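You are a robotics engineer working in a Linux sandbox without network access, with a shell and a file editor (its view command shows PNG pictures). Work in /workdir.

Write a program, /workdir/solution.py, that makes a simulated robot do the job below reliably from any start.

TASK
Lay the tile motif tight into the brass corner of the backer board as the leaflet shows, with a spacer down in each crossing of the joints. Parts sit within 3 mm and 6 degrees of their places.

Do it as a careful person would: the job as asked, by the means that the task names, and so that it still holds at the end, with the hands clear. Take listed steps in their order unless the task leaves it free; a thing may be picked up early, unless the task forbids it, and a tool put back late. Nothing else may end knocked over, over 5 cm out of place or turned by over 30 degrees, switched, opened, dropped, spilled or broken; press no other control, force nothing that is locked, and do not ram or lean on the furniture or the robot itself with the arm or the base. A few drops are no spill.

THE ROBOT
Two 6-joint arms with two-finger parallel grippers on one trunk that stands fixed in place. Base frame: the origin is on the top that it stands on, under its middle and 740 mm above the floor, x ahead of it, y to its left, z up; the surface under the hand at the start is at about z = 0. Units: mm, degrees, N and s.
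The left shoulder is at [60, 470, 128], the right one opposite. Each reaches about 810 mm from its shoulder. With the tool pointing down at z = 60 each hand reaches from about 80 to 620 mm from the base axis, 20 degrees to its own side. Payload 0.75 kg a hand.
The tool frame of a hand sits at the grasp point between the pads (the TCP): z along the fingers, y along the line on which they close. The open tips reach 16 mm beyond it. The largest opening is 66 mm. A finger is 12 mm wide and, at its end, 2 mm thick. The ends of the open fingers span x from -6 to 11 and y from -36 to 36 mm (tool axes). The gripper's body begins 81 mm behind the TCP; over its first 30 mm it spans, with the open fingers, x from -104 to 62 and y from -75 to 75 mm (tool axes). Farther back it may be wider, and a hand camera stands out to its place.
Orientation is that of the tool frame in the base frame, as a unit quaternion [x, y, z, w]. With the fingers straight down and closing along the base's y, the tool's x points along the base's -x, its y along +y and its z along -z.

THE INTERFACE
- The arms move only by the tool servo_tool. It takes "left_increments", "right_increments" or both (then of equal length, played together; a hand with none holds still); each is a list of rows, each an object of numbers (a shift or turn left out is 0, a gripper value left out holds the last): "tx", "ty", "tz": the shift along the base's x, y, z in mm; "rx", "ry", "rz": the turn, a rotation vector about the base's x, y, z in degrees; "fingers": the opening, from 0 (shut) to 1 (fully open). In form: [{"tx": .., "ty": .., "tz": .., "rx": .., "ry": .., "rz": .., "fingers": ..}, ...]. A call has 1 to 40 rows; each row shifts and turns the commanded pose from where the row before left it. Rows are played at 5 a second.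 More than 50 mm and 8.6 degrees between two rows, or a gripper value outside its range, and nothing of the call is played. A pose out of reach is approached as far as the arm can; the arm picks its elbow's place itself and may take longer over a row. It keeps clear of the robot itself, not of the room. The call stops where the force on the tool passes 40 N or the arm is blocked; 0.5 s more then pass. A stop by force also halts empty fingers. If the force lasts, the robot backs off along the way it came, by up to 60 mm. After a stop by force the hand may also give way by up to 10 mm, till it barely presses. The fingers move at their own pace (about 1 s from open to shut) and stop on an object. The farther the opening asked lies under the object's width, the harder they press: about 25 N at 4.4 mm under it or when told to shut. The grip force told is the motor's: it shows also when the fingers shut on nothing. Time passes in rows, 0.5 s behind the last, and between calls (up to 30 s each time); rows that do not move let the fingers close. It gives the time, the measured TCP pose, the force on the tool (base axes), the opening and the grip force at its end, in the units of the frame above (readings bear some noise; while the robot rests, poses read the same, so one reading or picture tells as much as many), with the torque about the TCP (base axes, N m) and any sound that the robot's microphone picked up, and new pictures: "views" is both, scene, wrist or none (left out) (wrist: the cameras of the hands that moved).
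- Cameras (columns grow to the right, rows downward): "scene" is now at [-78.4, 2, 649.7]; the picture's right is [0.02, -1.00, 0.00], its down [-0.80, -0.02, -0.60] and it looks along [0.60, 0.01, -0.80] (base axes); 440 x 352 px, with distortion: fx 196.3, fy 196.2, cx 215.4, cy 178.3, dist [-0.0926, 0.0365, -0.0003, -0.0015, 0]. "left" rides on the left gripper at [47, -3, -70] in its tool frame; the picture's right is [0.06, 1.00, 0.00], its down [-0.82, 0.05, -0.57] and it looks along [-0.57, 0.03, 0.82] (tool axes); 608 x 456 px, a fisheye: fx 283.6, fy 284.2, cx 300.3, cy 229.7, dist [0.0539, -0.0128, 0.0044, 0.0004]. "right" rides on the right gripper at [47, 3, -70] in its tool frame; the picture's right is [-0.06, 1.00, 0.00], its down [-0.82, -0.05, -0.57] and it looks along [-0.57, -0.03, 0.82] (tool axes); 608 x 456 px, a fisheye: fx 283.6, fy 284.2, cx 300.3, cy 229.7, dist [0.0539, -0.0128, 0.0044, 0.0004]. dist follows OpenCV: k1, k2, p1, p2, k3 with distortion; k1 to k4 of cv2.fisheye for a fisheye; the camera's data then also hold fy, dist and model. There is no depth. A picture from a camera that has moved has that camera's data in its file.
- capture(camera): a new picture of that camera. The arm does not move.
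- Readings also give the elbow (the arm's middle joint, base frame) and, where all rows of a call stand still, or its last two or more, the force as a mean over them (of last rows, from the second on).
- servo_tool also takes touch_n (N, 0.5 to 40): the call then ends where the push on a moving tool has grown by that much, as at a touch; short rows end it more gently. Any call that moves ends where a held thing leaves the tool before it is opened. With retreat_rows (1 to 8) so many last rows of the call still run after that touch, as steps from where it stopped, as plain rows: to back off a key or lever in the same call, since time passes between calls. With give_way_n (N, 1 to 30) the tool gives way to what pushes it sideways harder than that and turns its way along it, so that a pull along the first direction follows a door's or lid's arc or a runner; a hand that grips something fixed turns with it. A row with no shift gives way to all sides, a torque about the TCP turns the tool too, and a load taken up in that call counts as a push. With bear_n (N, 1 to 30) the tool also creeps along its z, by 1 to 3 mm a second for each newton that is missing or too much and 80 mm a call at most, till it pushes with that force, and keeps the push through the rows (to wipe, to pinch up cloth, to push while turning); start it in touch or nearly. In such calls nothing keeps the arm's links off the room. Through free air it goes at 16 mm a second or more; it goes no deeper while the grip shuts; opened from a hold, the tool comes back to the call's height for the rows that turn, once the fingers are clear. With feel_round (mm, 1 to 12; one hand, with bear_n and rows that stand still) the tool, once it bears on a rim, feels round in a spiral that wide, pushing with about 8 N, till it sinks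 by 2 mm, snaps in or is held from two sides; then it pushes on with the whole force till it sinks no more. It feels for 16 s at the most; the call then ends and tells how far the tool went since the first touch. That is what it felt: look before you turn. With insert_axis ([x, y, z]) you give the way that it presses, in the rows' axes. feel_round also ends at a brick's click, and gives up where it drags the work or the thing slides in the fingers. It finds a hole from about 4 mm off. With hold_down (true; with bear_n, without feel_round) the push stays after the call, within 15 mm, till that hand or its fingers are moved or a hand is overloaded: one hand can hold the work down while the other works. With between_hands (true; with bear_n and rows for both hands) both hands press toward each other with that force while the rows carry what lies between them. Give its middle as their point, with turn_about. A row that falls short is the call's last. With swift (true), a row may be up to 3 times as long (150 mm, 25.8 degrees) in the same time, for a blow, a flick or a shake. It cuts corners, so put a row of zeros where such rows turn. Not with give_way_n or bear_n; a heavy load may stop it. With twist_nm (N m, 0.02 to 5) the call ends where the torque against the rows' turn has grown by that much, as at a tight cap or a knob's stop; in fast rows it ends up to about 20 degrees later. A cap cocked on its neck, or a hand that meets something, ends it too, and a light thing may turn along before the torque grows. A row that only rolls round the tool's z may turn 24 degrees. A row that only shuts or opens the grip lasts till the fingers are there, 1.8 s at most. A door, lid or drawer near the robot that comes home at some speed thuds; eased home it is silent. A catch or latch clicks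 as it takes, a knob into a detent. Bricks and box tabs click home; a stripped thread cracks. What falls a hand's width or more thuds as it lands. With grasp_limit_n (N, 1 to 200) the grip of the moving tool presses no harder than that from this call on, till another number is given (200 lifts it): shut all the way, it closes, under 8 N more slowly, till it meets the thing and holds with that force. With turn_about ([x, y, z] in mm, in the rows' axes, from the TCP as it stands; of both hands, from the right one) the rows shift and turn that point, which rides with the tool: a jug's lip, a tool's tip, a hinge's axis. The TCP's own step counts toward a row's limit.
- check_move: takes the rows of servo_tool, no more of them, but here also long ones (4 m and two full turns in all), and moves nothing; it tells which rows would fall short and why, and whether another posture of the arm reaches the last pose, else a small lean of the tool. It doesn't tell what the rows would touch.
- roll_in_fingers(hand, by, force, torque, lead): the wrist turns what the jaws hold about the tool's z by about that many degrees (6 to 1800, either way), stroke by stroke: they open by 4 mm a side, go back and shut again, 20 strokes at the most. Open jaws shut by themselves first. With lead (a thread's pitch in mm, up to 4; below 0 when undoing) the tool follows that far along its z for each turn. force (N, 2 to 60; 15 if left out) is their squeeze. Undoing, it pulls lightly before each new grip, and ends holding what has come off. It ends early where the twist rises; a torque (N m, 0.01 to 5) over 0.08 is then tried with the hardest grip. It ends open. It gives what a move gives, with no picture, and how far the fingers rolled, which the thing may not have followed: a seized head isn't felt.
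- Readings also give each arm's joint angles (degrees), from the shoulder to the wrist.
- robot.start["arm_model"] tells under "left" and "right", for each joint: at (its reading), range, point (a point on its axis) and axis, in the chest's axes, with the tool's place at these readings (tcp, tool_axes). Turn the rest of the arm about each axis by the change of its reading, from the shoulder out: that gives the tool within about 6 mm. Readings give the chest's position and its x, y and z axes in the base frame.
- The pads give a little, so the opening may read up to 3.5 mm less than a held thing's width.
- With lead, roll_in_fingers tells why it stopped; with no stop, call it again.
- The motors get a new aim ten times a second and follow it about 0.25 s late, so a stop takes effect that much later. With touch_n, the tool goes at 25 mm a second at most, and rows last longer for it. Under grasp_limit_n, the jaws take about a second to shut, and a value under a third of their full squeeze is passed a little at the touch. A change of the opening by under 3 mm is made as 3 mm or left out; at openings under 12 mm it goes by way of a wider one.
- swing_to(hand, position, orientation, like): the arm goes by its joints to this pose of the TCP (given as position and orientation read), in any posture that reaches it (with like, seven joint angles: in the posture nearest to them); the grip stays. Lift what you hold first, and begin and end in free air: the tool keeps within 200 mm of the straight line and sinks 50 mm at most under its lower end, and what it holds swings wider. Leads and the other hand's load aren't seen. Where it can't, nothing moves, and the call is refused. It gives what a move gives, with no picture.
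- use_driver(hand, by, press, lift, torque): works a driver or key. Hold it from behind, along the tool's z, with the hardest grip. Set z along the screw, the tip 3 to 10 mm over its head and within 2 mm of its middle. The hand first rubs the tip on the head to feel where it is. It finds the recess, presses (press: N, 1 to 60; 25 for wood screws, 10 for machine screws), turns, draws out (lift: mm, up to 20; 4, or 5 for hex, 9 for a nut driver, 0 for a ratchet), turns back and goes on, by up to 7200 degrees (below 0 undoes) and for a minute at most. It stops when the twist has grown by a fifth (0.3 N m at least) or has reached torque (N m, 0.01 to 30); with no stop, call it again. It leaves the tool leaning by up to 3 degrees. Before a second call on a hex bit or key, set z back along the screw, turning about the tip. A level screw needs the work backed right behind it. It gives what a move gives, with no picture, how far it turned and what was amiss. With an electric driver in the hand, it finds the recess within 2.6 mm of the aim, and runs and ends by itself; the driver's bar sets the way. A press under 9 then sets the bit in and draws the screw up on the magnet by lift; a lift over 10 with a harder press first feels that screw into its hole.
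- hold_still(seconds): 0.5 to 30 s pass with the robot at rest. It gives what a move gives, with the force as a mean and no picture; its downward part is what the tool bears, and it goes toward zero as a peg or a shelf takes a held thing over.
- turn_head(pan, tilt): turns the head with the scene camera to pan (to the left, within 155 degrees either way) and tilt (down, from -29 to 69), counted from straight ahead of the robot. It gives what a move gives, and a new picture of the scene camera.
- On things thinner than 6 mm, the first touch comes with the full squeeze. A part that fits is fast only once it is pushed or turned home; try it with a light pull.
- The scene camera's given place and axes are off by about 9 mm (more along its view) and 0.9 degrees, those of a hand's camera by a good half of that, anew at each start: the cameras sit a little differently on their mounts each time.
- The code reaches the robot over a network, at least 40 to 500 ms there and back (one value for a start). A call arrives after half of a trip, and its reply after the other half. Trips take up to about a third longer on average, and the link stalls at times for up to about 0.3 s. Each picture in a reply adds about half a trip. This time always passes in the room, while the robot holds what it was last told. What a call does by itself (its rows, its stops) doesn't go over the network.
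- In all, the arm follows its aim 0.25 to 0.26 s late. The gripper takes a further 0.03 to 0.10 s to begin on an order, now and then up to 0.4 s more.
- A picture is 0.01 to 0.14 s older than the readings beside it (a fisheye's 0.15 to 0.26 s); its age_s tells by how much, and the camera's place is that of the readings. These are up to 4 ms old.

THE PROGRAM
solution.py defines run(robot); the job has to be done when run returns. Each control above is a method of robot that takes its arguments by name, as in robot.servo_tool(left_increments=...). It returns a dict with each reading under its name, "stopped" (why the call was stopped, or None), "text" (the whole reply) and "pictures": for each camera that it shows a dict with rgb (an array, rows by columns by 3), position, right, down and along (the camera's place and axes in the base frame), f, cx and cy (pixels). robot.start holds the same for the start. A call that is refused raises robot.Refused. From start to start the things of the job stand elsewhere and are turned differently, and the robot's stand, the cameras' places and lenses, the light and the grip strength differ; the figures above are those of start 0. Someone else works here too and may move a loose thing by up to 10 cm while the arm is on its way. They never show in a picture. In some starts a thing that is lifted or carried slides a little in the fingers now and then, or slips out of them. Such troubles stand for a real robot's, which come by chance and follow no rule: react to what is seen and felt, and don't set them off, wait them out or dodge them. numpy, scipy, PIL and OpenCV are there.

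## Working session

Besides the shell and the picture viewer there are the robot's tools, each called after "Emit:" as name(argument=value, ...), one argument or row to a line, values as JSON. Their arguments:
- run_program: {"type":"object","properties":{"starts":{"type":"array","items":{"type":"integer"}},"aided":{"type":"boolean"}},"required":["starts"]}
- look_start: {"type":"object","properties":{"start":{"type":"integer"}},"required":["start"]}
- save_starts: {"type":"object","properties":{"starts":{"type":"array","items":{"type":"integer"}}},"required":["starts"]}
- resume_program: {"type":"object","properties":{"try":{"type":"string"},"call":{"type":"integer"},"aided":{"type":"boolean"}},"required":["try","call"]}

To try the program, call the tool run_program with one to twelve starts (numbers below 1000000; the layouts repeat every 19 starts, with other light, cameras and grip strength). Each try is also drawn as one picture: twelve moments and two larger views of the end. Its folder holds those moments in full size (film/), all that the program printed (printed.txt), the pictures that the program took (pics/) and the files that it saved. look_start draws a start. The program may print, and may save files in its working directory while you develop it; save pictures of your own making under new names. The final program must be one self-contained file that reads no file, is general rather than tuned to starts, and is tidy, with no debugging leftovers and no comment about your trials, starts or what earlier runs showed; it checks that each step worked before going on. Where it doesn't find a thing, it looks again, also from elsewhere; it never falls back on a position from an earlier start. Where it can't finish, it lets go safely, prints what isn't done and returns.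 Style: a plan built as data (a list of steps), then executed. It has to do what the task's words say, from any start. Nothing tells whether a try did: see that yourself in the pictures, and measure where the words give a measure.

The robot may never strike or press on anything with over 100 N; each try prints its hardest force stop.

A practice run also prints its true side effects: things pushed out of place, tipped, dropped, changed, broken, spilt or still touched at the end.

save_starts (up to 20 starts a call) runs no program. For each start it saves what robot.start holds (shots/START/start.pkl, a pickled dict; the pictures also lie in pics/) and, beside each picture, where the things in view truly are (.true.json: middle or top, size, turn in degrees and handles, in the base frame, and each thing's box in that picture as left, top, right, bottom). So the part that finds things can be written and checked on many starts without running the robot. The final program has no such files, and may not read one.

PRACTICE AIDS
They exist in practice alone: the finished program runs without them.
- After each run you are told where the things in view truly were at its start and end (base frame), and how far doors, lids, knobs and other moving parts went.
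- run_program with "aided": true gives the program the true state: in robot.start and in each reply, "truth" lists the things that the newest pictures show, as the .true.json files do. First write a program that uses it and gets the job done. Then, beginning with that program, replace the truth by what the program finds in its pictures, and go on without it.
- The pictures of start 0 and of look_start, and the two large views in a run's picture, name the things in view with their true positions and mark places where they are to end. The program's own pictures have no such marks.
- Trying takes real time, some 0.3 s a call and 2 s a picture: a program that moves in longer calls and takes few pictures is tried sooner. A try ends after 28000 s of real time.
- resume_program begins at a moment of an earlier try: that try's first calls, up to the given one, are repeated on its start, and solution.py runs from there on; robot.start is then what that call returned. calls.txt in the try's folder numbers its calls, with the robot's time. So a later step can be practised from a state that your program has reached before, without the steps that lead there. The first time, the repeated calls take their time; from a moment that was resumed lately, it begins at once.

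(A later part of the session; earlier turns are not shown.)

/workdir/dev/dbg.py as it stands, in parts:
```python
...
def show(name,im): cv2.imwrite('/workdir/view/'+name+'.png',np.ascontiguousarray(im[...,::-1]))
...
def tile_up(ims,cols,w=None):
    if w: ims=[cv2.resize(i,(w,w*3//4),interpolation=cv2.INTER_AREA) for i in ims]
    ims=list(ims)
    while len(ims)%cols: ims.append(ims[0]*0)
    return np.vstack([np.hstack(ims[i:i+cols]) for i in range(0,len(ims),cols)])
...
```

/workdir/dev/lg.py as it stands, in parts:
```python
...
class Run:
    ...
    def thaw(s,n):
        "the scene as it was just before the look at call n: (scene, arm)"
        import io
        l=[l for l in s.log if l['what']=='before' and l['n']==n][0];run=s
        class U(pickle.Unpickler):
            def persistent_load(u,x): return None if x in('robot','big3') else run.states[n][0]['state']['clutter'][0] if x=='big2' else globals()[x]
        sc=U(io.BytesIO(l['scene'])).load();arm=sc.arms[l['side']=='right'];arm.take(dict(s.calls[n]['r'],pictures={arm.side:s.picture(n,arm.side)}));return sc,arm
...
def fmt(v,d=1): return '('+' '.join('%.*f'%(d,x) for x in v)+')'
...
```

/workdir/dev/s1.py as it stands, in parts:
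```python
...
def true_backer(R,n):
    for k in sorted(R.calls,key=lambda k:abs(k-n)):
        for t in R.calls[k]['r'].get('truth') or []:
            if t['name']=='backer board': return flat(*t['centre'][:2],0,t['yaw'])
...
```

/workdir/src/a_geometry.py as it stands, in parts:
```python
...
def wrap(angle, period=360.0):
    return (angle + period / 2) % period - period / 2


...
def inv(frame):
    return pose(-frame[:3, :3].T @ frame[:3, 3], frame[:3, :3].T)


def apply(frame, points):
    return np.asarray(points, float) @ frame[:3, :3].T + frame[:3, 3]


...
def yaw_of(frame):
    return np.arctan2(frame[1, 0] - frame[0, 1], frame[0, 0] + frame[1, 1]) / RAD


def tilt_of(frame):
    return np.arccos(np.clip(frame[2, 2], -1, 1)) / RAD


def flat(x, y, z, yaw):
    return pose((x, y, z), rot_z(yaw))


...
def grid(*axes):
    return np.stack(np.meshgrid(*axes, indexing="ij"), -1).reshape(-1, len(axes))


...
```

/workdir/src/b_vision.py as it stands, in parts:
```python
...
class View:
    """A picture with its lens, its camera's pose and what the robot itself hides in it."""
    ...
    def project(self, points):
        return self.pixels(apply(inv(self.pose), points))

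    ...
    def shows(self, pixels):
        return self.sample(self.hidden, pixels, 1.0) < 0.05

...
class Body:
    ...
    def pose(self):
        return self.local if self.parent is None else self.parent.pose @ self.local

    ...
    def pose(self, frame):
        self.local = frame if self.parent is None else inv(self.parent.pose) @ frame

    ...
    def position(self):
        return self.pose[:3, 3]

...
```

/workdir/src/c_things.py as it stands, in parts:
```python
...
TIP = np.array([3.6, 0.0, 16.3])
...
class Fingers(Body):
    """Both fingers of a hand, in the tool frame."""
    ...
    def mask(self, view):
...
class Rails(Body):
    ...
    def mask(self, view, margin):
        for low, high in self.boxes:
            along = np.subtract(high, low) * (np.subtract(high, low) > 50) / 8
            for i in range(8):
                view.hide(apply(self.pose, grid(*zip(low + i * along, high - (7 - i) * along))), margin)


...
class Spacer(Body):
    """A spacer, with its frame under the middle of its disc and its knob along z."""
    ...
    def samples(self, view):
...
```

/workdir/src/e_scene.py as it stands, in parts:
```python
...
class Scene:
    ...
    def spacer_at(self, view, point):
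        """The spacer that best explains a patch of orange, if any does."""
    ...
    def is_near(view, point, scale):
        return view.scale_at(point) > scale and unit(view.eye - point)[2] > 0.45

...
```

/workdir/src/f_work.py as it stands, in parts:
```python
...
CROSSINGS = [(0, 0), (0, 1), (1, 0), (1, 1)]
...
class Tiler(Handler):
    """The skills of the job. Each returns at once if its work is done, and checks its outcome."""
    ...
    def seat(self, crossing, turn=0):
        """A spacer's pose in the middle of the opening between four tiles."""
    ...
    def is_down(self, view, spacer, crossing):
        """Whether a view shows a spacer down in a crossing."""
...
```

```bash
cd /workdir && python3 dev/lg.py tb 009 | cut -c1-190; cat dev/dbg.py | head -60; cat dev/s1.py
```

```text
0 254 set_spacer (0, 0) a spacer does not go into its crossing
0 288 set_spacer (0, 0) a spacer does not go into its crossing
0 320 set_spacer (0, 0) a spacer is not down in its crossing
0 334 set_spacer (0, 0) no hand can take a spacer to its crossing
0 372 set_spacer (0, 0)>lower the left arm stopped short: stopped in row 6 (left hand): the arm was blocked (hand on something outside); the commanded pose is now the measured one
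1 180 lay_tile (2, 1)>place_tile (2, 1)>take_tile>find_again a teal part is not where it was
1 280 set_spacer (0, 0) a spacer does not go into its crossing
1 330 set_spacer (0, 1) a spacer does not go into its crossing
10 273 set_spacer (0, 1) a spacer does not go into its crossing
10 346 set_spacer (1, 1) a spacer is not down in its crossing
12 17 lay_tile (0, 0)>place_tile (0, 0)>take_tile>close_on the left arm stopped short: stopped in row 5 (left hand): the held thing left the tool; the commanded pose is now the measured one
12 149 lay_tile (1, 2)>place_tile (1, 2)>take_tile>find_again a blue part is not where it was
12 191 lay_tile (2, 0)>place_tile (2, 0)>carry>travel>cruise the left arm stopped short: stopped in row 13 (left hand): the held thing left the tool; the commanded pose is now the measured o
12 220 lay_tile (2, 1)>place_tile (2, 1)>take_tile>close_on the right arm stopped short: stopped in row 6 (right hand): the held thing left the tool; the commanded pose is now the measured o
12 237 lay_tile (2, 1)>place_tile (2, 1)>carry>travel>cruise the right arm stopped short: stopped in row 11 (right hand): the held thing left the tool; the commanded pose is now the measured
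12 322 set_spacer (0, 0) a spacer does not go into its crossing
12 377 set_spacer (1, 0) a spacer does not go into its crossing
12 410 set_spacer (1, 0)>fetch_spacer (1, 0) no spacer gets into the fingers
12 428 set_spacer (1, 0)>fetch_spacer (1, 0) no spacer gets into the fingers
12 441 set_spacer (1, 0)>fetch_spacer (1, 0)>take_spacer>find_again a spacer part is not where it was
12 459 set_spacer (1, 0)>fetch_spacer (1, 0) no spacer gets into the fingers
2 250 set_spacer (0, 0)>lower the right arm stopped short: stopped in row 11 (right hand): the arm was blocked; the commanded pose is now the measured one
2 251 free_hands the right arm stopped short: stopped in row 3 (right hand): the arm was blocked; the commanded pose is now the measured one
2 252 free_hands the right arm stopped short: out of reach
2 253 free_hands the right arm stopped short: out of reach
2 254 free_hands the right arm stopped short: out of reach
2 261 free_hands>set_down>find_again a spacer part is not where it was
3 140 lay_tile (1, 2)>place_tile (1, 2)>take_tile>close_on the right arm stopped short: stopped in row 6 (right hand): the held thing left the tool; the commanded pose is now the measured on
3 268 set_spacer (0, 0) a spacer does not go into its crossing
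3 290 set_spacer (0, 0) no hand can take a spacer to its crossing
3 315 set_spacer (0, 0)>lower the left arm stopped short: stopped in row 9 (left hand): the force on the tool passed its limit at 40 N (the readings are from after the stop); the commanded p
3 332 lay_tile (1, 2)>place_tile (1, 2)>take_tile>find_again a blue part is not where it was
3 350 lay_tile (1, 2)>place_tile (1, 2)>take_tile>find_again a blue part is not where it was
3 361 lay_tile (1, 2)>place_tile (1, 2)>take_tile>find_again a blue part is not where it was
3 370 lay_tile (1, 2)>place_tile (1, 2) no hand can take a blue tile
4 191 lay_tile (2, 0)>place_tile (2, 0)>take_tile>find_again a corner part is not where it was
4 292 set_spacer (0, 1) a spacer is not down in its crossing
4 306 set_spacer (0, 1) no hand can take a spacer to its crossing
4 338 set_spacer (0, 1) a spacer does not go into its crossing
4 366 set_spacer (0, 1) a spacer is not down in its crossing
4 394 set_spacer (0, 1) a spacer does not go into its crossing
5 269 set_spacer (0, 1)>lower the right arm stopped short: out of reach
5 304 lay_tile (1, 2)>push_tile (1, 2) 0 no hand can push a tile
5 314 lay_tile (1, 2)>push_tile (1, 2) 0 no hand can push a tile
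5 324 lay_tile (1, 2)>push_tile (1, 2) 0 no hand can push a tile
5 334 lay_tile (1, 2)>push_tile (1, 2) 0 no hand can push a tile
5 344 lay_tile (1, 2)>push_tile (1, 2) 0 no hand can push a tile
6 254 set_spacer (0, 0) a spacer does not go into its crossing
6 269 lay_tile (1, 1)>push_tile (1, 1) 0 no hand can push a tile
6 279 lay_tile (1, 1)>push_tile (1, 1) 0 no hand can push a tile
6 289 lay_tile (1, 1)>push_tile (1, 1) 0 no hand can push a tile
6 299 lay_tile (1, 1)>push_tile (1, 1) 0 no hand can push a tile
6 309 lay_tile (1, 1)>push_tile (1, 1) 0 no hand can push a tile
7 67 lay_tile (0, 2)>place_tile (0, 2)>carry>travel>cruise the right arm stopped short: stopped in row 12 (right hand): the held thing left the tool; the commanded pose is now the measured o
7 206 lay_tile (2, 0)>place_tile (2, 0)>take_tile>find_again a corner part is not where it was
7 281 lay_tile (2, 2)>place_tile (2, 2)>choose_tile (2, 2)>at_hand no corner part is to be seen
7 306 lay_tile (2, 2)>place_tile (2, 2)>choose_tile (2, 2)>at_hand no corner part is to be seen
7 330 lay_tile (2, 2)>place_tile (2, 2)>choose_tile (2, 2)>at_hand no corner part is to be seen
7 354 lay_tile (2, 2)>place_tile (2, 2)>choose_tile (2, 2)>at_hand no corner part is to be seen
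7 378 lay_tile (2, 2)>place_tile (2, 2)>choose_tile (2, 2)>at_hand no corner part is to be seen
8 253 set_spacer (0, 0) a spacer does not go into its crossing
8 268 lay_tile (1, 0)>place_tile (1, 0) no hand can take a blue tile
8 278 lay_tile (1, 0)>place_tile (1, 0) no hand can take a blue tile
8 288 lay_tile (1, 0)>place_tile (1, 0) no hand can take a blue tile
8 298 lay_tile (1, 0)>place_tile (1, 0) no hand can take a blue tile
8 308 lay_tile (1, 0)>place_tile (1, 0) no hand can take a blue tile
9 78 lay_tile (0, 2)>place_tile (0, 2)>lower a corner part does not get to its place
9 84 free_hands>set_down>find_again a corner part is not where it was
9 112 lay_tile (0, 2)>place_tile (0, 2)>lower a corner part does not get to its place
9 146 lay_tile (0, 2)>place_tile (0, 2)>lower a corner part does not get to its place
9 152 free_hands>set_down>find_again a corner part is not where it was
9 180 lay_tile (0, 2)>place_tile (0, 2)>lower a corner part does not get to its place
9 186 free_hands>set_down>find_again a corner part is not where it was
9 216 lay_tile (0, 2)>place_tile (0, 2)>lower a corner part does not get to its place
import sys,glob,pickle,json
for f in sorted(glob.glob('/workdir/src/[a-z]_*.py')): exec(compile(open(f).read(),f,'exec'))
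np.set_printoptions(precision=2,suppress=True,linewidth=220,floatmode='fixed',sign=' ')
def show(name,im): cv2.imwrite('/workdir/view/'+name+'.png',np.ascontiguousarray(im[...,::-1]))
def reading(r,s): return pose(r[s+'_position'],Rotation.from_quat(r[s+'_orientation']).as_matrix())
def draw(view,bodies,z=1,blockers=(),text='',turn=None,mask=False):
    im=np.clip(view.rgb,0,255)
    if mask: im=im*(1-.4*view.hidden[...,None])+np.array([60,0,60])*view.hidden[...,None]
    im=cv2.resize(im.astype('uint8'),None,fx=z,fy=z,interpolation=cv2.INTER_CUBIC)
    for b in bodies:
        if not b.lines(np.array([1.,2,300])): continue
        P,uv,n,c,nm=edge_samples(view,b,[*bodies,*blockers])
        if not len(P):continue
        o,w=match_edges(view,uv,n,c,2)
        for p,oo,ww in zip(uv,o,w):
            cv2.circle(im,tuple((((p+.5)*z-.5)*16).astype(int)),14,(0,255,0) if ww>.3 and abs(oo)<1.2 else (255,0,0),-1,cv2.LINE_AA,4)
    if view.fisheye if turn is None else turn: im=im[::-1,::-1].copy()
    cv2.putText(im,text,(3,14),0,.5,(255,255,0),1)
    return im
def tile_up(ims,cols,w=None):
    if w: ims=[cv2.resize(i,(w,w*3//4),interpolation=cv2.INTER_AREA) for i in ims]
    ims=list(ims)
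    while len(ims)%cols: ims.append(ims[0]*0)
    return np.vstack([np.hstack(ims[i:i+cols]) for i in range(0,len(ims),cols)])
def start_of(s): return pickle.load(open(f'/workdir/shots/{s}/start.pkl','rb'))
def truth_of(s):
    T={}
    for c in ['scene','left','right']:
        for t in json.load(open(f'/workdir/shots/{s}/pics/000_{c}.true.json'))['things']: T[(t['name'],tuple(t['centre']))]=t
    return list(T.values())
exec(open('/workdir/dev/lg.py').read().split('if __name__')[0])
def true_backer(R,n):
    for k in sorted(R.calls,key=lambda k:abs(k-n)):
        for t in R.calls[k]['r'].get('truth') or []:
            if t['name']=='backer board': return flat(*t['centre'][:2],0,t['yaw'])
def true_spacer(R,n,c):
    T=[t for t in R.calls[n]['r'].get('truth') or [] if t['name']=='tile spacer']
    return min(T,key=lambda t:np.linalg.norm(c-t['centre'])) if T else None
if __name__=='__main__':
  for d in sorted(glob.glob('/workdir/runs/%s_start*'%sys.argv[1])):
    R=Run(d.split('/')[-1]);last=None
    for n,l in R.calls.items():
        if n not in R.states or not l['stack'] or not l['stack'][0].startswith('set_spacer') or len(l['stack'])>1: continue
        st=R.states[n][0]['state'];side=R.states[n][0]['side'];H=[t for t in st['things'] if t[3]==side]
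        if not H or H[0][0]==last and n<ln+12: continue
        last=H[0][0];ln=n;P=true_backer(R,n)@inv(st['boards'][0]);S=P@H[0][2];c=apply(S,(0,0,5));t=true_spacer(R,n,c)
        if not t: continue
        eye=(P@st['arms'][side]['pose']@st['arms'][side]['camera'])[:3,3];f=unit((c-eye)*(1,1,0));e=c-t['centre']
        print(d.split('start')[1],n,side[0],'fwd %.1f lat %.1f up %.1f'%(e@f,e@np.cross(UP,f),e[2]),'yaw %.0f'%wrap(yaw_of(S)-t['yaw'],90),'tilt',t['tilt'],'truez',t['centre'][2]-5,'elev %.0f'%(np.arcsin(unit(eye-c)[2])/RAD),'m%.2f'%H[0][6],'B%d/%d'%tuple(np.add(st['shares'][0],st['shares'][3])),'local',fmt((inv(st['arms'][side]['pose'])@H[0][2])[:3,3]))
```

```bash
cd /workdir && cat dev/s4.py; python3 dev/lg.py tr 009:12 378 412; python3 - <<'E'
exec(open('/workdir/dev/lg.py').read().split('if __name__')[0])
R=Run('009:12')
for t in R.calls[400]['r']['truth']: print(t)
E
```

```text
exec(open('/workdir/dev/s1.py').read().split('\nif __name__')[0])
import time
def episodes(R,kind='spacer'):
    ep=[]
    for l in R.log:
        if l['what']!='look': continue
        H=[t for t in l['state']['things'] if t[3]==l['side'] and (t[1]=='spacer')==(kind=='spacer')]
        if ep and (not H or H[0][0]!=ep[0][1] or 'close_on' in ' '.join(l['stack'])): yield [e[0] for e in ep];ep=[]
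        if H: ep.append((l['n'],H[0][0]))
    if ep: yield [e[0] for e in ep]
def held_view(R,n):
    sc,arm=R.thaw(n);v=View(arm.picture,arm.gain);arm.pose=R.states[n][0]['state']['arms'][arm.side]['pose'];v.pose=arm.pose@arm.camera;Fingers(arm.pose,arm.opening).mask(v);return sc,arm,v
def err(R,n,arm,v):
    P=true_backer(R,n)@inv(R.states[n][0]['state']['boards'][0]);S=P@arm.held.pose;c=apply(S,(0,0,5));t=true_spacer(R,n,c)
    if not t or np.linalg.norm(c-t['centre'])>25: return None
    f=unit((c-apply(P,v.eye))*(1,1,0));e=c-t['centre'];return np.array([e@f,e@np.cross(UP,f),e[2],wrap(yaw_of(S)-t['yaw'],90),tilt_of(S)-t['tilt']])
def lean_of(L): return np.arctan2(L[0,2],-L[2,2])/RAD
if __name__=='__main__':
  ALL=[]
  for d in sorted(glob.glob('/workdir/runs/%s_start*'%sys.argv[1])):
    R=Run(d.split('/')[-1])
    for ep in episodes(R):
        keep=None;E=[];M=[];t0=time.time();Ls=[]
        for n in ep[:8]:
            sc,arm,v=held_view(R,n)
            if keep: vars(arm.held).update(keep)
            else: L0=arm.held.local
            sc.see_held(v,arm.held);keep={k:x for k,x in vars(arm.held).items() if k!='parent'};M.append(arm.held.match);Ls.append(np.r_[arm.held.local[[0,2],3],lean_of(arm.held.local)])
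            if 'lower' in R.calls[n]['stack'][-1] and (e:=err(R,n,arm,v)) is not None: E.append(e)
        if E:
            ALL+=E[:3];print(d.split('start')[1],ep[0],arm.side[0],'prior',fmt([*L0[[0,2],3],lean_of(L0)]),'1st',fmt(Ls[0]),'last',fmt(Ls[-1]),'m%.2f-%.2f'%(min(M),max(M)),'err',fmt(np.mean(E[:3],0)),'%.0fs'%(time.time()-t0))
  print('median abs',np.median(np.abs(ALL),0),'90%',np.percentile(np.abs(ALL),90,0),'mean',np.median(ALL,0))
378 r free_hand r6 o10.5 g33 F(-0 1 -3) 
379 r cruise r12 o10.5 g33 F(4 6 -0) tip(158.3 -49.5 73.2) B26/63 sp/r(163.0 -51.7 67.1) y-2.1 t36.9 64/72 m0.84
380 r set_down r7 o10.5 g34 F(0 1 3) tip(161.8 -50.2 49.1) B12/60 sp/r(166.5 -52.4 43.0) y-2.4 t37.1 46/69 m0.85
381 r set_down r4 o10.5 g32 F(-0 -0 3) tip(161.8 -49.1 40.0) B9/56 sp/r(166.5 -51.3 33.9) y-1.7 t36.7 45/69 m0.85
382 r let_go r2 o23.4 g0 F(-2 -3 1) 
383 r let_go r8 o23.4 g0 F(0 2 -4) tip(163.3 -49.4 60.0) B27/87 sp/l(167.3 -49.4 33.2) y6.1 t43.3 45/69 m0.85
384 r cruise r9 o66.1 g0 F(-4 -10 -3) tip(27.2 -23.8 165.5) B198/206 ye/b(-0.1 -2.0 36.0) y-0.6 t0.0 46/46
385 r cruise r12 o66.1 g0 F(4 4 2) tip(307.1 -94.5 164.1) B30/32 sp/l(167.3 -49.0 33.0) y5.8 t44.6 45/69 m0.85
386 r cruise r8 o66.1 g0 F(-4 -2 -2) tip(317.8 26.1 162.7) B73/75 sp/l(166.7 -48.5 33.0) y4.3 t43.8 45/69 m0.85
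387 r cruise r8 o66.1 g0 F(-7 -3 -3) tip(319.0 136.9 164.6) B23/23 sp/l(166.7 -48.1 33.0) y4.3 t43.8 45/69 m0.85
388 r cruise r11 o66.1 g0 F(5 1 2) 
389 l cruise r15 o66.1 g0 F(-4 8 -3) tip(-27.6 -22.4 163.2) B206/206 bl/b(-53.1 -1.1 36.0) y-0.2 t0.0 40/53
390 l cruise r12 o66.1 g0 F(2 -4 2) tip(-270.4 -86.0 161.1) B83/84 co/b(-53.0 -54.1 36.0) y0.1 t0.0 46/58
391 l cruise r8 o66.1 g0 F(-6 3 -1) tip(-279.7 33.3 160.8) B151/152 co/b(-53.1 53.5 36.0) y-0.2 t0.0 43/49
392 l cruise r8 o66.1 g0 F(-6 2 -3) tip(-277.9 144.3 162.2) B44/44 co/b(-53.1 53.4 36.0) y-0.2 t0.0 6/6
393 l cruise r11 o66.1 g0 F(5 -2 2) 
394 r cruise r14 o50.0 g0 F(0 0 4) tip(178.0 -146.5 36.1) B30/46 sp/l(173.7 -127.8 12.5) y-44.3 t116.2 39/46 m0.70
395 r take_spac r4 o35.0 g0 F(-2 0 4) tip(175.4 -135.4 19.9) B26/37 sp/l(173.5 -127.2 12.4) y44.9 t116.0 39/46 m0.70
396 r close_on r5 o35.0 g0 F(-1 1 3) 
397 r close_on r2 o24.1 g33 F(-2 -1 6) 
398 r close_on r6 o24.1 g33 F(0 1 -5) tip(174.7 -126.6 38.1) B41/49 sp/r(175.0 -127.3 42.1) y4.3 t115.8 64/75 m0.78
399 r cruise r13 o24.1 g33 F(-3 -4 1) tip(221.8 -4.9 63.4) B24/26 sp/r(218.9 -3.0 65.5) y-37.8 t46.0 8/75 m0.80
400 r set_down r7 o24.1 g33 F(0 1 3) tip(221.2 -4.5 41.7) B10/10 sp/r(218.2 -2.7 43.8) y-37.1 t45.8 5/75 m0.80
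401 r set_down r4 o24.1 g33 F(3 5 6) tip(220.9 -3.1 33.8) B8/8 sp/r(218.0 -1.4 36.0) y-37.1 t47.0 6/75 m0.79
402 r let_go r2 o38.1 g0 F(1 3 2) 
403 r let_go r8 o38.1 g0 F(-0 1 -4) tip(222.0 -3.7 55.8) B26/28 sp/l(217.6 -3.5 33.0) y3.8 t43.4 6/75 m0.79
404 r cruise r7 o35.3 g0 F(4 6 -1) tip(223.1 -8.8 71.7) B67/82 sp/l(217.3 -3.3 31.3) y-1.3 t0.9 6/75 m0.79
405 r cruise r14 o35.3 g0 F(-6 -2 -0) tip(222.5 14.8 64.8) B23/23 sp/l(217.2 -4.5 32.5) y5.7 t44.3 6/75 m0.79
406 r cruise r14 o35.3 g0 F(5 5 -1) tip(225.4 -8.1 70.4) B61/71 sp/l(217.2 -3.5 31.4) y-36.3 t1.2 6/75 m0.79
407 r cruise r14 o35.3 g0 F(-3 -5 -0) tip(199.5 -11.9 65.7) B0/0 sp/l(218.0 -3.6 32.7) y6.4 t43.7 6/75 m0.79
408 r cruise r14 o35.3 g0 F(4 5 -0) tip(224.9 -7.9 70.4) B64/70 sp/l(217.3 -3.4 31.3) y-18.3 t0.7 6/75 m0.79
409 r cruise r14 o35.3 g0 F(-1 -6 -0) tip(203.4 -16.3 63.8) B16/16 sp/l(218.2 -3.6 32.7) y5.6 t43.7 6/75 m0.79
410 r cruise r14 o35.3 g0 F(4 5 0) tip(223.4 -11.0 71.0) B67/89 sp/l(217.3 -3.3 31.4) y35.9 t1.6 6/75 m0.79
   !! no spacer gets into the fingers
411 r cruise r10 o66.1 g0 F(-3 -9 -3) tip(31.3 -23.5 164.4) B196/204 bl/b(54.7 -0.2 36.0) y0.1 t0.0 52/53
412 r cruise r12 o66.1 g0 F(3 4 3) tip(306.2 -94.2 162.6) B31/32 sp/l(217.5 -5.2 33.1) y4.5 t43.7 6/75 m0.79
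{'name': 'backer board', 'centre': [298.0, 19.0, 18.0], 'size': [220.0, 220.0, 36.0], 'yaw': -89.0, 'tilt': 0, 'foot_top_z': [0.0, 36.0]}
{'name': 'corner tile', 'centre': [243.0, 72.0, 31.0], 'size': [50.0, 50.0, 10.0], 'yaw': 1.0, 'tilt': 0, 'foot_top_z': [26.0, 36.0]}
{'name': 'plain tile', 'centre': [351.0, 20.0, 31.0], 'size': [50.0, 50.0, 10.0], 'yaw': -89.0, 'tilt': 0, 'foot_top_z': [26.0, 36.0]}
{'name': 'corner tile', 'centre': [350.0, 73.0, 31.0], 'size': [50.0, 50.0, 10.0], 'yaw': -89.0, 'tilt': 0, 'foot_top_z': [26.0, 36.0]}
{'name': 'plain tile', 'centre': [296.0, 72.0, 31.0], 'size': [50.0, 50.0, 10.0], 'yaw': -180.0, 'tilt': 0, 'foot_top_z': [26.0, 36.0]}
{'name': 'plain tile', 'centre': [296.0, 19.0, 31.0], 'size': [50.0, 50.0, 10.0], 'yaw': -180.0, 'tilt': 0, 'foot_top_z': [26.0, 36.0]}
{'name': 'plain tile', 'centre': [299.0, -35.0, 31.0], 'size': [50.0, 50.0, 10.0], 'yaw': -89.0, 'tilt': 0, 'foot_top_z': [26.0, 36.0]}
{'name': 'corner tile', 'centre': [244.0, -36.0, 31.0], 'size': [50.0, 50.0, 10.0], 'yaw': 91.0, 'tilt': 0, 'foot_top_z': [26.0, 36.0]}
{'name': 'plain tile', 'centre': [244.0, 18.0, 31.0], 'size': [50.0, 50.0, 10.0], 'yaw': -179.0, 'tilt': 0, 'foot_top_z': [26.0, 36.0]}
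{'name': 'corner tile', 'centre': [352.0, -34.0, 31.0], 'size': [50.0, 50.0, 10.0], 'yaw': -179.0, 'tilt': 0, 'foot_top_z': [26.0, 36.0]}
{'name': 'tile spacer', 'centre': [254.0, -146.0, 37.0], 'size': [26.0, 26.0, 24.0], 'yaw': -3.0, 'tilt': 44, 'foot_top_z': [15.0, 58.0]}
{'name': 'tile spacer', 'centre': [296.0, -204.0, 45.0], 'size': [26.0, 26.0, 24.0], 'yaw': -75.0, 'tilt': 47, 'foot_top_z': [23.0, 66.0]}
{'name': 'tile spacer', 'centre': [322.0, 46.0, 41.0], 'size': [26.0, 26.0, 24.0], 'yaw': -90.0, 'tilt': 0, 'foot_top_z': [29.0, 53.0]}
{'name': 'tile spacer', 'centre': [325.0, -8.0, 41.0], 'size': [26.0, 26.0, 24.0], 'yaw': -180.0, 'tilt': 0, 'foot_top_z': [29.0, 53.0]}
{'name': 'spacer parts board', 'centre': [350.0, -225.0, 12.0], 'size': [230.0, 280.0, 24.0], 'yaw': -90.0, 'tilt': 0, 'foot_top_z': [0.0, 24.0]}
{'name': 'tile parts board', 'centre': [314.0, 302.0, 6.0], 'size': [230.0, 280.0, 12.0], 'yaw': -87.0, 'tilt': 0, 'foot_top_z': [0.0, 12.0]}
```

```bash
cd /workdir && cat > dev/u1.py <<'E'
# loose spacer benchmark
exec(open('/workdir/dev/s1.py').read().split('\nif __name__')[0])
import time
def posed(R,n):
    "scene before look n with the view posed as it was registered"
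    sc,arm=R.thaw(n);st=R.states[n][0]['state'];v=View(arm.picture,arm.gain);arm.pose=st['arms'][arm.side]['pose'];v.pose=arm.pose@arm.camera;Fingers(arm.pose,arm.opening).mask(v)
    for b,P in zip(sc.boards,st['boards']): b.pose=P
    return sc,arm,v
def cases(run):
  for d in sorted(glob.glob('/workdir/runs/%s_start*'%run)):
    R=Run(d.split('/')[-1])
    for n,L in R.states.items():
        if L[0]['what']!='look': continue
        stack=' '.join(L[0]['stack'])
        if not('take_spacer' in stack and 'close_on' not in stack or 'let_go' in stack and 'set_down' in stack or n<14): continue
        yield R,n,d.split('start')[1],stack
if __name__=='__main__':
  out=[]
  for R,n,s,stack in cases(sys.argv[1]):
    if len(sys.argv)>2 and int(s)%2!=int(sys.argv[2]): continue
    sc,arm,v=posed(R,n)
    if arm.held: continue
    tb=true_backer(R,n);P=tb@inv(sc.backer.pose)
    if abs(wrap(yaw_of(P)))>20: P=tb@flat(0,0,0,-90*round(yaw_of(P)/90))@inv(sc.backer.pose)
    sc.things=[t for t in sc.things if t.kind!='spacer']
    for t in R.calls[n]['r']['truth']:
        if t['name']!='tile spacer': continue
        c=apply(inv(P),t['centre']);near='take_spacer' in stack or 'let_go' in stack
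        if near and np.linalg.norm(c-apply(arm.pose,TIP))>55: continue
        if not near and not(sc.is_near(v,c,.95) and v.shows(v.project(c+grid((-15,15),(-15,15),[0]))).all()): continue
        t0=time.time();f=sc.spacer_at(v,c)
        if f is None: print(s,n,'NONE',t['tilt'],t['centre']);continue
        e=apply(f.pose,(0,0,5))-c
        bad=abs(tilt_of(f.pose)-t['tilt'])>7
        out.append((near,bad,f.match,*e))
        if bad or f.match<.75: print(s,n,'near' if near else 'far','true',t['tilt'],'got %.0f'%tilt_of(f.pose),'m%.2f'%f.match,fmt(e),'%.1fs'%(time.time()-t0))
  out=np.array(out)
  for k in(0,1):
    o=out[out[:,0]==k];print('near' if k else 'far',len(o),'bad',o[:,1].sum(),'match pct',np.percentile(o[:,2],[0,10,50]),'err',np.median(np.abs(o[:,3:]),0))
E
(python3 dev/u1.py 009 0 > /tmp/a.txt 2>&1 & python3 dev/u1.py 009 1 > /tmp/b.txt 2>&1; wait); cat /tmp/a.txt /tmp/b.txt
```

```text
10 304 NONE 116 [398.0, -414.0, 10.0]
2 5 far true 0 got 0 m0.73 (8.0 -0.4 -0.0) 0.4s
2 261 NONE 44 [241.0, -259.0, 37.0]
6 6 far true 0 got 117 m0.95 (-1.4 -3.4 5.2) 0.5s
6 260 near true 0 got 42 m0.98 (-4.2 -3.2 0.5) 0.7s
far 35 bad 1.0 match pct [ 0.73  0.89  0.94] err [ 1.50  0.44  0.30]
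near 110 bad 1.0 match pct [ 0.75  0.88  0.95] err [ 0.64  0.48  0.36]
1 7 far true 0 got 43 m0.96 (-5.0 -3.4 7.7) 0.5s
5 6 far true 0 got 42 m0.96 (4.5 3.3 7.7) 0.4s
5 7 far true 180 got 0 m0.97 (5.0 4.7 0.1) 0.4s
7 6 far true 0 got 44 m0.95 (-5.3 -2.6 7.7) 0.4s
7 7 far true 44 got 116 m0.87 (0.1 1.7 -2.6) 0.4s
9 5 NONE 44 [307.0, -356.0, 13.0]
9 6 NONE 44 [307.0, -356.0, 13.0]
9 6 NONE 0 [453.0, -336.0, 12.0]
9 7 NONE 116 [467.0, -212.0, 10.0]
9 7 NONE 0 [453.0, -336.0, 12.0]
far 25 bad 5.0 match pct [ 0.79  0.88  0.96] err [ 3.04  1.09  0.06]
near 29 bad 0.0 match pct [ 0.86  0.93  0.96] err [ 1.26  0.48  0.24]
```

```bash
cd /workdir && cat > dev/u2.py <<'E'
exec(open('/workdir/dev/u1.py').read().split('\nif __name__')[0])
ims=[]
for a in sys.argv[1:]:
    run,r=a.split('@');n,tilt=map(int,r.split('/'));R=Run(run);sc,arm,v=posed(R,n);P=true_backer(R,n)@inv(sc.backer.pose);sc.things=[t for t in sc.things if t.kind!='spacer']
    best=None
    for t in R.calls[n]['r']['truth']:
        if t['name']!='tile spacer' or t['tilt']!=tilt: continue
        c=apply(inv(P),t['centre'])
        if not v.shows(v.project(c[None])[None]).all(): continue
        f=sc.spacer_at(v,c)
        if f is None or abs(tilt_of(f.pose)-tilt)>7: best=(f,c,t)
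    f,c,t=best;print(a,t);z=6;h=30;u=v.project(c).astype(int);im=cv2.resize(cv2.copyMakeBorder(np.clip(v.rgb,0,255).astype('uint8'),h,h,h,h,0)[u[1]:u[1]+2*h,u[0]:u[0]+2*h],None,fx=z,fy=z,interpolation=cv2.INTER_CUBIC)
    if f:
      for p in f.samples(v)[1]: cv2.circle(im,tuple((((p-u+h+.5)*z-.5)).astype(int)),1,(0,255,0),-1)
    ims.append(im[::-1,::-1].copy())
show('a',tile_up(ims,3))
E
python3 dev/u2.py 009:1@7/0 009:5@6/0 009:7@6/0 009:6@6/0 009:6@260/0 009:5@7/180
```

```text
009:1@7/0 {'name': 'tile spacer', 'centre': [443.0, -246.0, 29.0], 'size': [26.0, 26.0, 24.0], 'yaw': -96.0, 'tilt': 0, 'foot_top_z': [17.0, 41.0]}
009:5@6/0 {'name': 'tile spacer', 'centre': [333.0, -332.0, 29.0], 'size': [26.0, 26.0, 24.0], 'yaw': -79.0, 'tilt': 0, 'foot_top_z': [17.0, 41.0]}
009:7@6/0 {'name': 'tile spacer', 'centre': [359.0, -249.0, 29.0], 'size': [26.0, 26.0, 24.0], 'yaw': -85.0, 'tilt': 0, 'foot_top_z': [17.0, 41.0]}
009:6@6/0 {'name': 'tile spacer', 'centre': [314.0, -173.0, 29.0], 'size': [26.0, 26.0, 24.0], 'yaw': -88.0, 'tilt': 0, 'foot_top_z': [17.0, 41.0]}
009:6@260/0 {'name': 'tile spacer', 'centre': [230.0, -149.0, 36.0], 'size': [26.0, 26.0, 24.0], 'yaw': -172.0, 'tilt': 0, 'foot_top_z': [24.0, 48.0]}
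009:5@7/180 {'name': 'tile spacer', 'centre': [464.0, -227.0, 12.0], 'size': [26.0, 26.0, 24.0], 'yaw': -15.0, 'tilt': 180, 'foot_top_z': [0.0, 24.0]}
```

View /workdir/view/a.png

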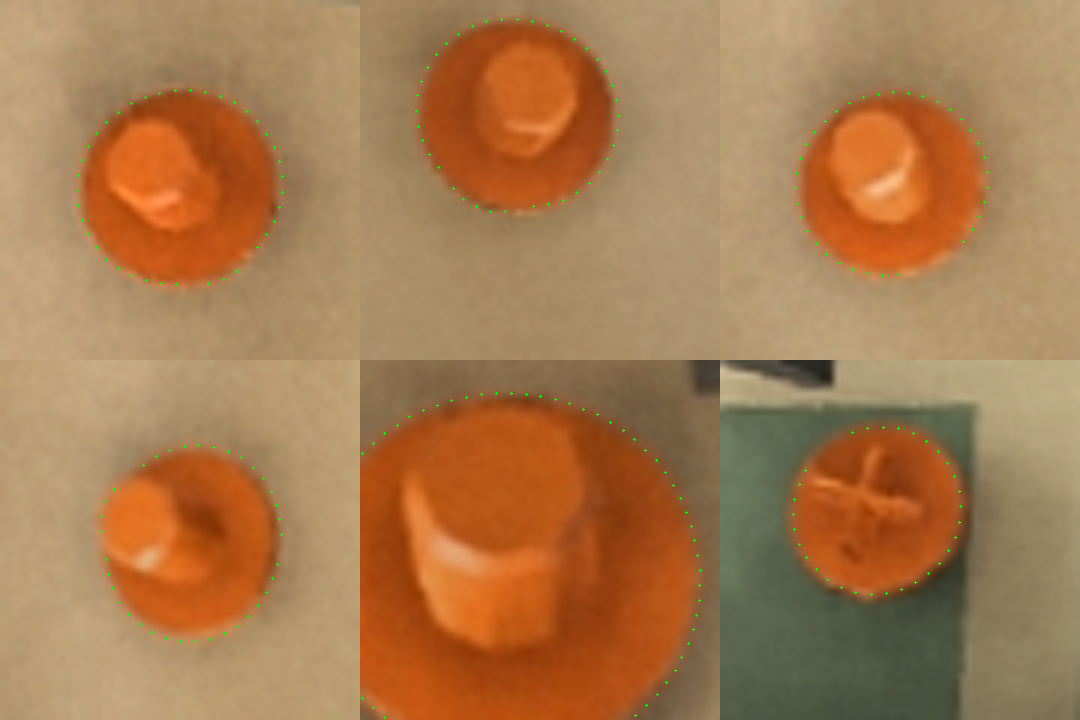

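```bash
cd /workdir && cat > dev/u3.py <<'E'
# is_down benchmark
exec(open('/workdir/dev/u1.py').read().split('\nif __name__')[0])
for d in sorted(glob.glob('/workdir/runs/%s_start*'%sys.argv[1])):
    R=Run(d.split('/')[-1])
    for n,L in R.states.items():
        if L[0]['what']!='look': continue
        stack=' '.join(L[0]['stack'])
        if not('let_go' in stack and 'set_down' not in stack and 'set_spacer' in stack or 'look_at_backer' in stack and n>200): continue
        sc,arm,v=posed(R,n)
        if len(sc.tiles)<9: continue
        T=Tiler.__new__(Tiler);T.scene=sc;T.backer=sc.backer;P=true_backer(R,n)@inv(sc.backer.pose)
        sc.things=[t for t in sc.things if t.kind!='spacer'];out=[]
        for t in R.calls[n]['r']['truth']:
            if t['name']!='tile spacer': continue
            c=apply(inv(P),t['centre'])
            for cr in CROSSINGS:
                if np.linalg.norm((c-T.seat(cr)[:3,3])[:2])<20 and ('let_go' not in stack or np.linalg.norm(c-apply(arm.pose,TIP))<45):
                    s=Spacer(T.seat(cr));ok=T.is_down(v,s,cr);tr=t['centre'][2]<=42 and t['tilt']<5
                    out.append('%s z%d t%d -> %s m%.2f z%.1f t%.1f'%('ok ' if ok==tr else 'BAD',t['centre'][2],t['tilt'],ok,s.match,s.position[2]+5,tilt_of(s.pose)))
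        if out: print(d.split('start')[1],n,'near' if 'let_go' in stack else 'top',' | '.join(out))
E
python3 dev/u3.py 009; for a in 1:180 12:149 4:191 7:206; do n=${a#*:}; python3 dev/lg.py tr 009:${a%:*} $((n-2)) $((n+1)); done
```

```text
0 320 near ok  z48 t0 -> False m0.75 z43.8 t7.4
0 321 top ok  z48 t0 -> False m0.35 z48.1 t0.5
0 326 top ok  z48 t0 -> False m0.37 z48.0 t0.0
1 311 near ok  z41 t0 -> True m0.83 z41.5 t0.5
1 337 top ok  z41 t0 -> True m0.92 z41.4 t0.4
1 342 top ok  z41 t0 -> True m0.92 z41.6 t0.6
1 360 near ok  z41 t0 -> True m0.39 z41.5 t0.6
1 372 near ok  z41 t0 -> True m0.90 z41.3 t0.6
1 383 near ok  z41 t0 -> True m0.83 z41.7 t0.2
1 424 top ok  z41 t0 -> True m0.92 z41.3 t0.2 | ok  z41 t0 -> True m0.93 z41.0 t0.6 | ok  z41 t0 -> True m0.94 z41.6 t0.6 | ok  z41 t0 -> True m0.94 z41.6 t0.9
10 242 near ok  z41 t0 -> True m0.55 z41.1 t1.0
10 280 top ok  z41 t0 -> True m0.92 z41.5 t0.7
10 285 top ok  z41 t0 -> True m0.91 z42.2 t0.9
10 302 near ok  z41 t0 -> True m0.73 z41.5 t0.5
10 323 near ok  z41 t0 -> True m0.65 z41.4 t0.5
10 346 near ok  z48 t0 -> False m0.70 z42.3 t7.1
10 347 top ok  z41 t0 -> True m0.93 z42.5 t0.9 | ok  z48 t0 -> False m0.31 z48.1 t0.0 | BAD z41 t0 -> False m0.91 z43.0 t0.3 | ok  z41 t0 -> True m0.93 z41.6 t0.4
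10 352 top BAD z41 t0 -> False m0.92 z43.5 t1.1 | ok  z48 t0 -> False m0.33 z48.3 t0.0 | ok  z41 t0 -> True m0.91 z41.8 t0.7 | ok  z41 t0 -> True m0.92 z42.0 t1.1
10 377 near ok  z41 t0 -> True m0.78 z41.2 t0.5
10 419 top ok  z41 t0 -> True m0.92 z41.1 t0.6 | ok  z41 t0 -> True m0.92 z41.9 t0.6 | ok  z41 t0 -> True m0.90 z41.4 t0.3 | ok  z41 t0 -> True m0.93 z41.4 t0.3
12 349 near ok  z41 t0 -> True m0.35 z40.8 t1.4
12 359 near ok  z41 t0 -> True m0.88 z41.4 t0.8
12 384 top ok  z41 t0 -> True m0.91 z40.7 t1.5 | ok  z41 t0 -> True m0.92 z41.5 t0.7
12 389 top ok  z41 t0 -> True m0.89 z40.5 t0.7 | ok  z41 t0 -> True m0.90 z41.6 t0.4
12 411 top ok  z41 t0 -> True m0.91 z40.7 t1.9 | ok  z41 t0 -> True m0.91 z41.7 t0.1
12 416 top ok  z41 t0 -> True m0.90 z40.6 t0.6 | ok  z41 t0 -> True m0.90 z41.5 t0.6
12 429 top ok  z41 t0 -> True m0.91 z40.7 t1.6 | ok  z41 t0 -> True m0.91 z41.8 t0.6
12 434 top ok  z41 t0 -> True m0.88 z40.6 t0.6 | ok  z41 t0 -> True m0.91 z41.6 t0.6
12 442 top ok  z41 t0 -> True m0.87 z42.3 t1.0 | BAD z41 t0 -> False m0.88 z43.2 t0.5
12 447 top ok  z41 t0 -> True m0.88 z40.6 t0.8 | ok  z41 t0 -> True m0.91 z41.6 t0.7
4 279 near ok  z41 t0 -> True m0.63 z41.1 t0.6
4 292 near ok  z48 t0 -> False m0.43 z41.6 t2.4
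4 293 top ok  z48 t0 -> False m0.25 z41.2 t0.1 | BAD z41 t0 -> False m0.93 z44.5 t1.9
4 298 top ok  z48 t0 -> False m0.27 z39.8 t0.4 | ok  z41 t0 -> True m0.84 z41.7 t1.4
4 313 top ok  z41 t0 -> True m0.92 z41.7 t0.2
4 318 top ok  z41 t0 -> True m0.85 z41.7 t0.5
4 346 top ok  z41 t0 -> True m0.92 z41.9 t0.7
4 351 top ok  z41 t0 -> True m0.90 z41.4 t0.7
4 366 near ok  z48 t0 -> False m0.70 z42.5 t7.2
4 368 top ok  z48 t0 -> False m0.36 z41.2 t0.1 | ok  z41 t0 -> True m0.91 z41.4 t0.6
4 373 top BAD z48 t0 -> True m0.35 z38.8 t2.1 | ok  z41 t0 -> True m0.81 z41.4 t0.1
5 256 near ok  z41 t0 -> True m0.81 z41.5 t0.6
5 276 top ok  z41 t0 -> True m0.91 z42.3 t1.1
5 306 top ok  z41 t0 -> True m0.91 z42.8 t0.6
5 311 top ok  z41 t0 -> True m0.93 z41.1 t0.3
5 316 top ok  z41 t0 -> True m0.90 z42.6 t0.6
5 321 top ok  z41 t0 -> True m0.92 z41.1 t0.6
5 326 top ok  z41 t0 -> True m0.89 z41.2 t0.6
5 331 top ok  z41 t0 -> True m0.92 z41.2 t0.5
5 336 top ok  z41 t0 -> True m0.90 z42.7 t0.5
5 341 top ok  z41 t0 -> True m0.92 z41.1 t0.8
178 l push_tile r2 o52.1 g0 F(1 -3 1) 
179 l push_tile r5 o52.1 g0 F(-2 7 -2) tip(-51.7 -56.3 56.2) B49/55 co/b(-53.7 -54.6 36.0) y-0.2 t0.0 105/158
180 l cruise r18 o66.0 g0 F(2 -1 1) tip(-403.5 46.7 53.3) B0/0 co/l(-375.4 -98.9 21.9) y-2.8 t0.0 65/69
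   !! a teal part is not where it was
181 l free_hand r6 o66.0 g0 F(-0 -1 -5) 
147 l push_tile r5 o53.9 g0 F(-0 0 -3) tip(-0.1 -2.1 58.5) B58/74 ye/b(0.1 -0.6 36.0) y0.1 t0.0 108/116
148 l cruise r17 o53.9 g0 F(5 -1 1) 
149 r cruise r13 o66.1 g0 F(-2 -5 0) tip(165.3 -23.2 69.4) B97/166 bl/l(177.9 33.3 33.2) y-7.9 t0.1 87/87
   !! a blue part is not where it was
150 r cruise r11 o66.1 g0 F(-4 -9 -2) tip(31.0 -21.6 163.2) B203/214 ye/b(0.2 -0.3 36.0) y0.1 t0.0 61/61
189 r push_tile r5 o57.0 g0 F(1 0 -4) tip(54.8 -2.2 54.8) B103/136 bl/b(54.2 -0.7 36.0) y-0.3 t0.0 106/119
190 r cruise r14 o57.0 g0 F(2 1 -4) 
191 l cruise r13 o66.0 g0 F(-4 4 -0) tip(-355.6 49.2 60.1) B0/0 te/l(-393.7 161.6 19.6) y-7.4 t24.5 49/50
   !! a corner part is not where it was
192 l free_hand r6 o66.0 g0 F(-0 0 -4) 
204 r push_tile r5 o55.0 g0 F(-0 0 -5) tip(56.4 -3.2 55.7) B82/132 bl/b(54.6 -0.5 36.0) y-0.0 t0.0 96/101
205 r cruise r16 o55.0 g0 F(4 2 -0) 
206 l cruise r10 o65.9 g0 F(-6 1 -0) tip(-399.9 62.3 53.3) B0/0 co/l(-437.2 65.6 9.7) y20.4 t0.2 85/91
   !! a corner part is not where it was
207 l free_hand r6 o65.9 g0 F(-1 -1 -4) 
```

```bash
cd /workdir && python3 dev/lg.py im 009:1@180 009:12@149 009:4@191 009:7@206
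```

```text
(no output)
```

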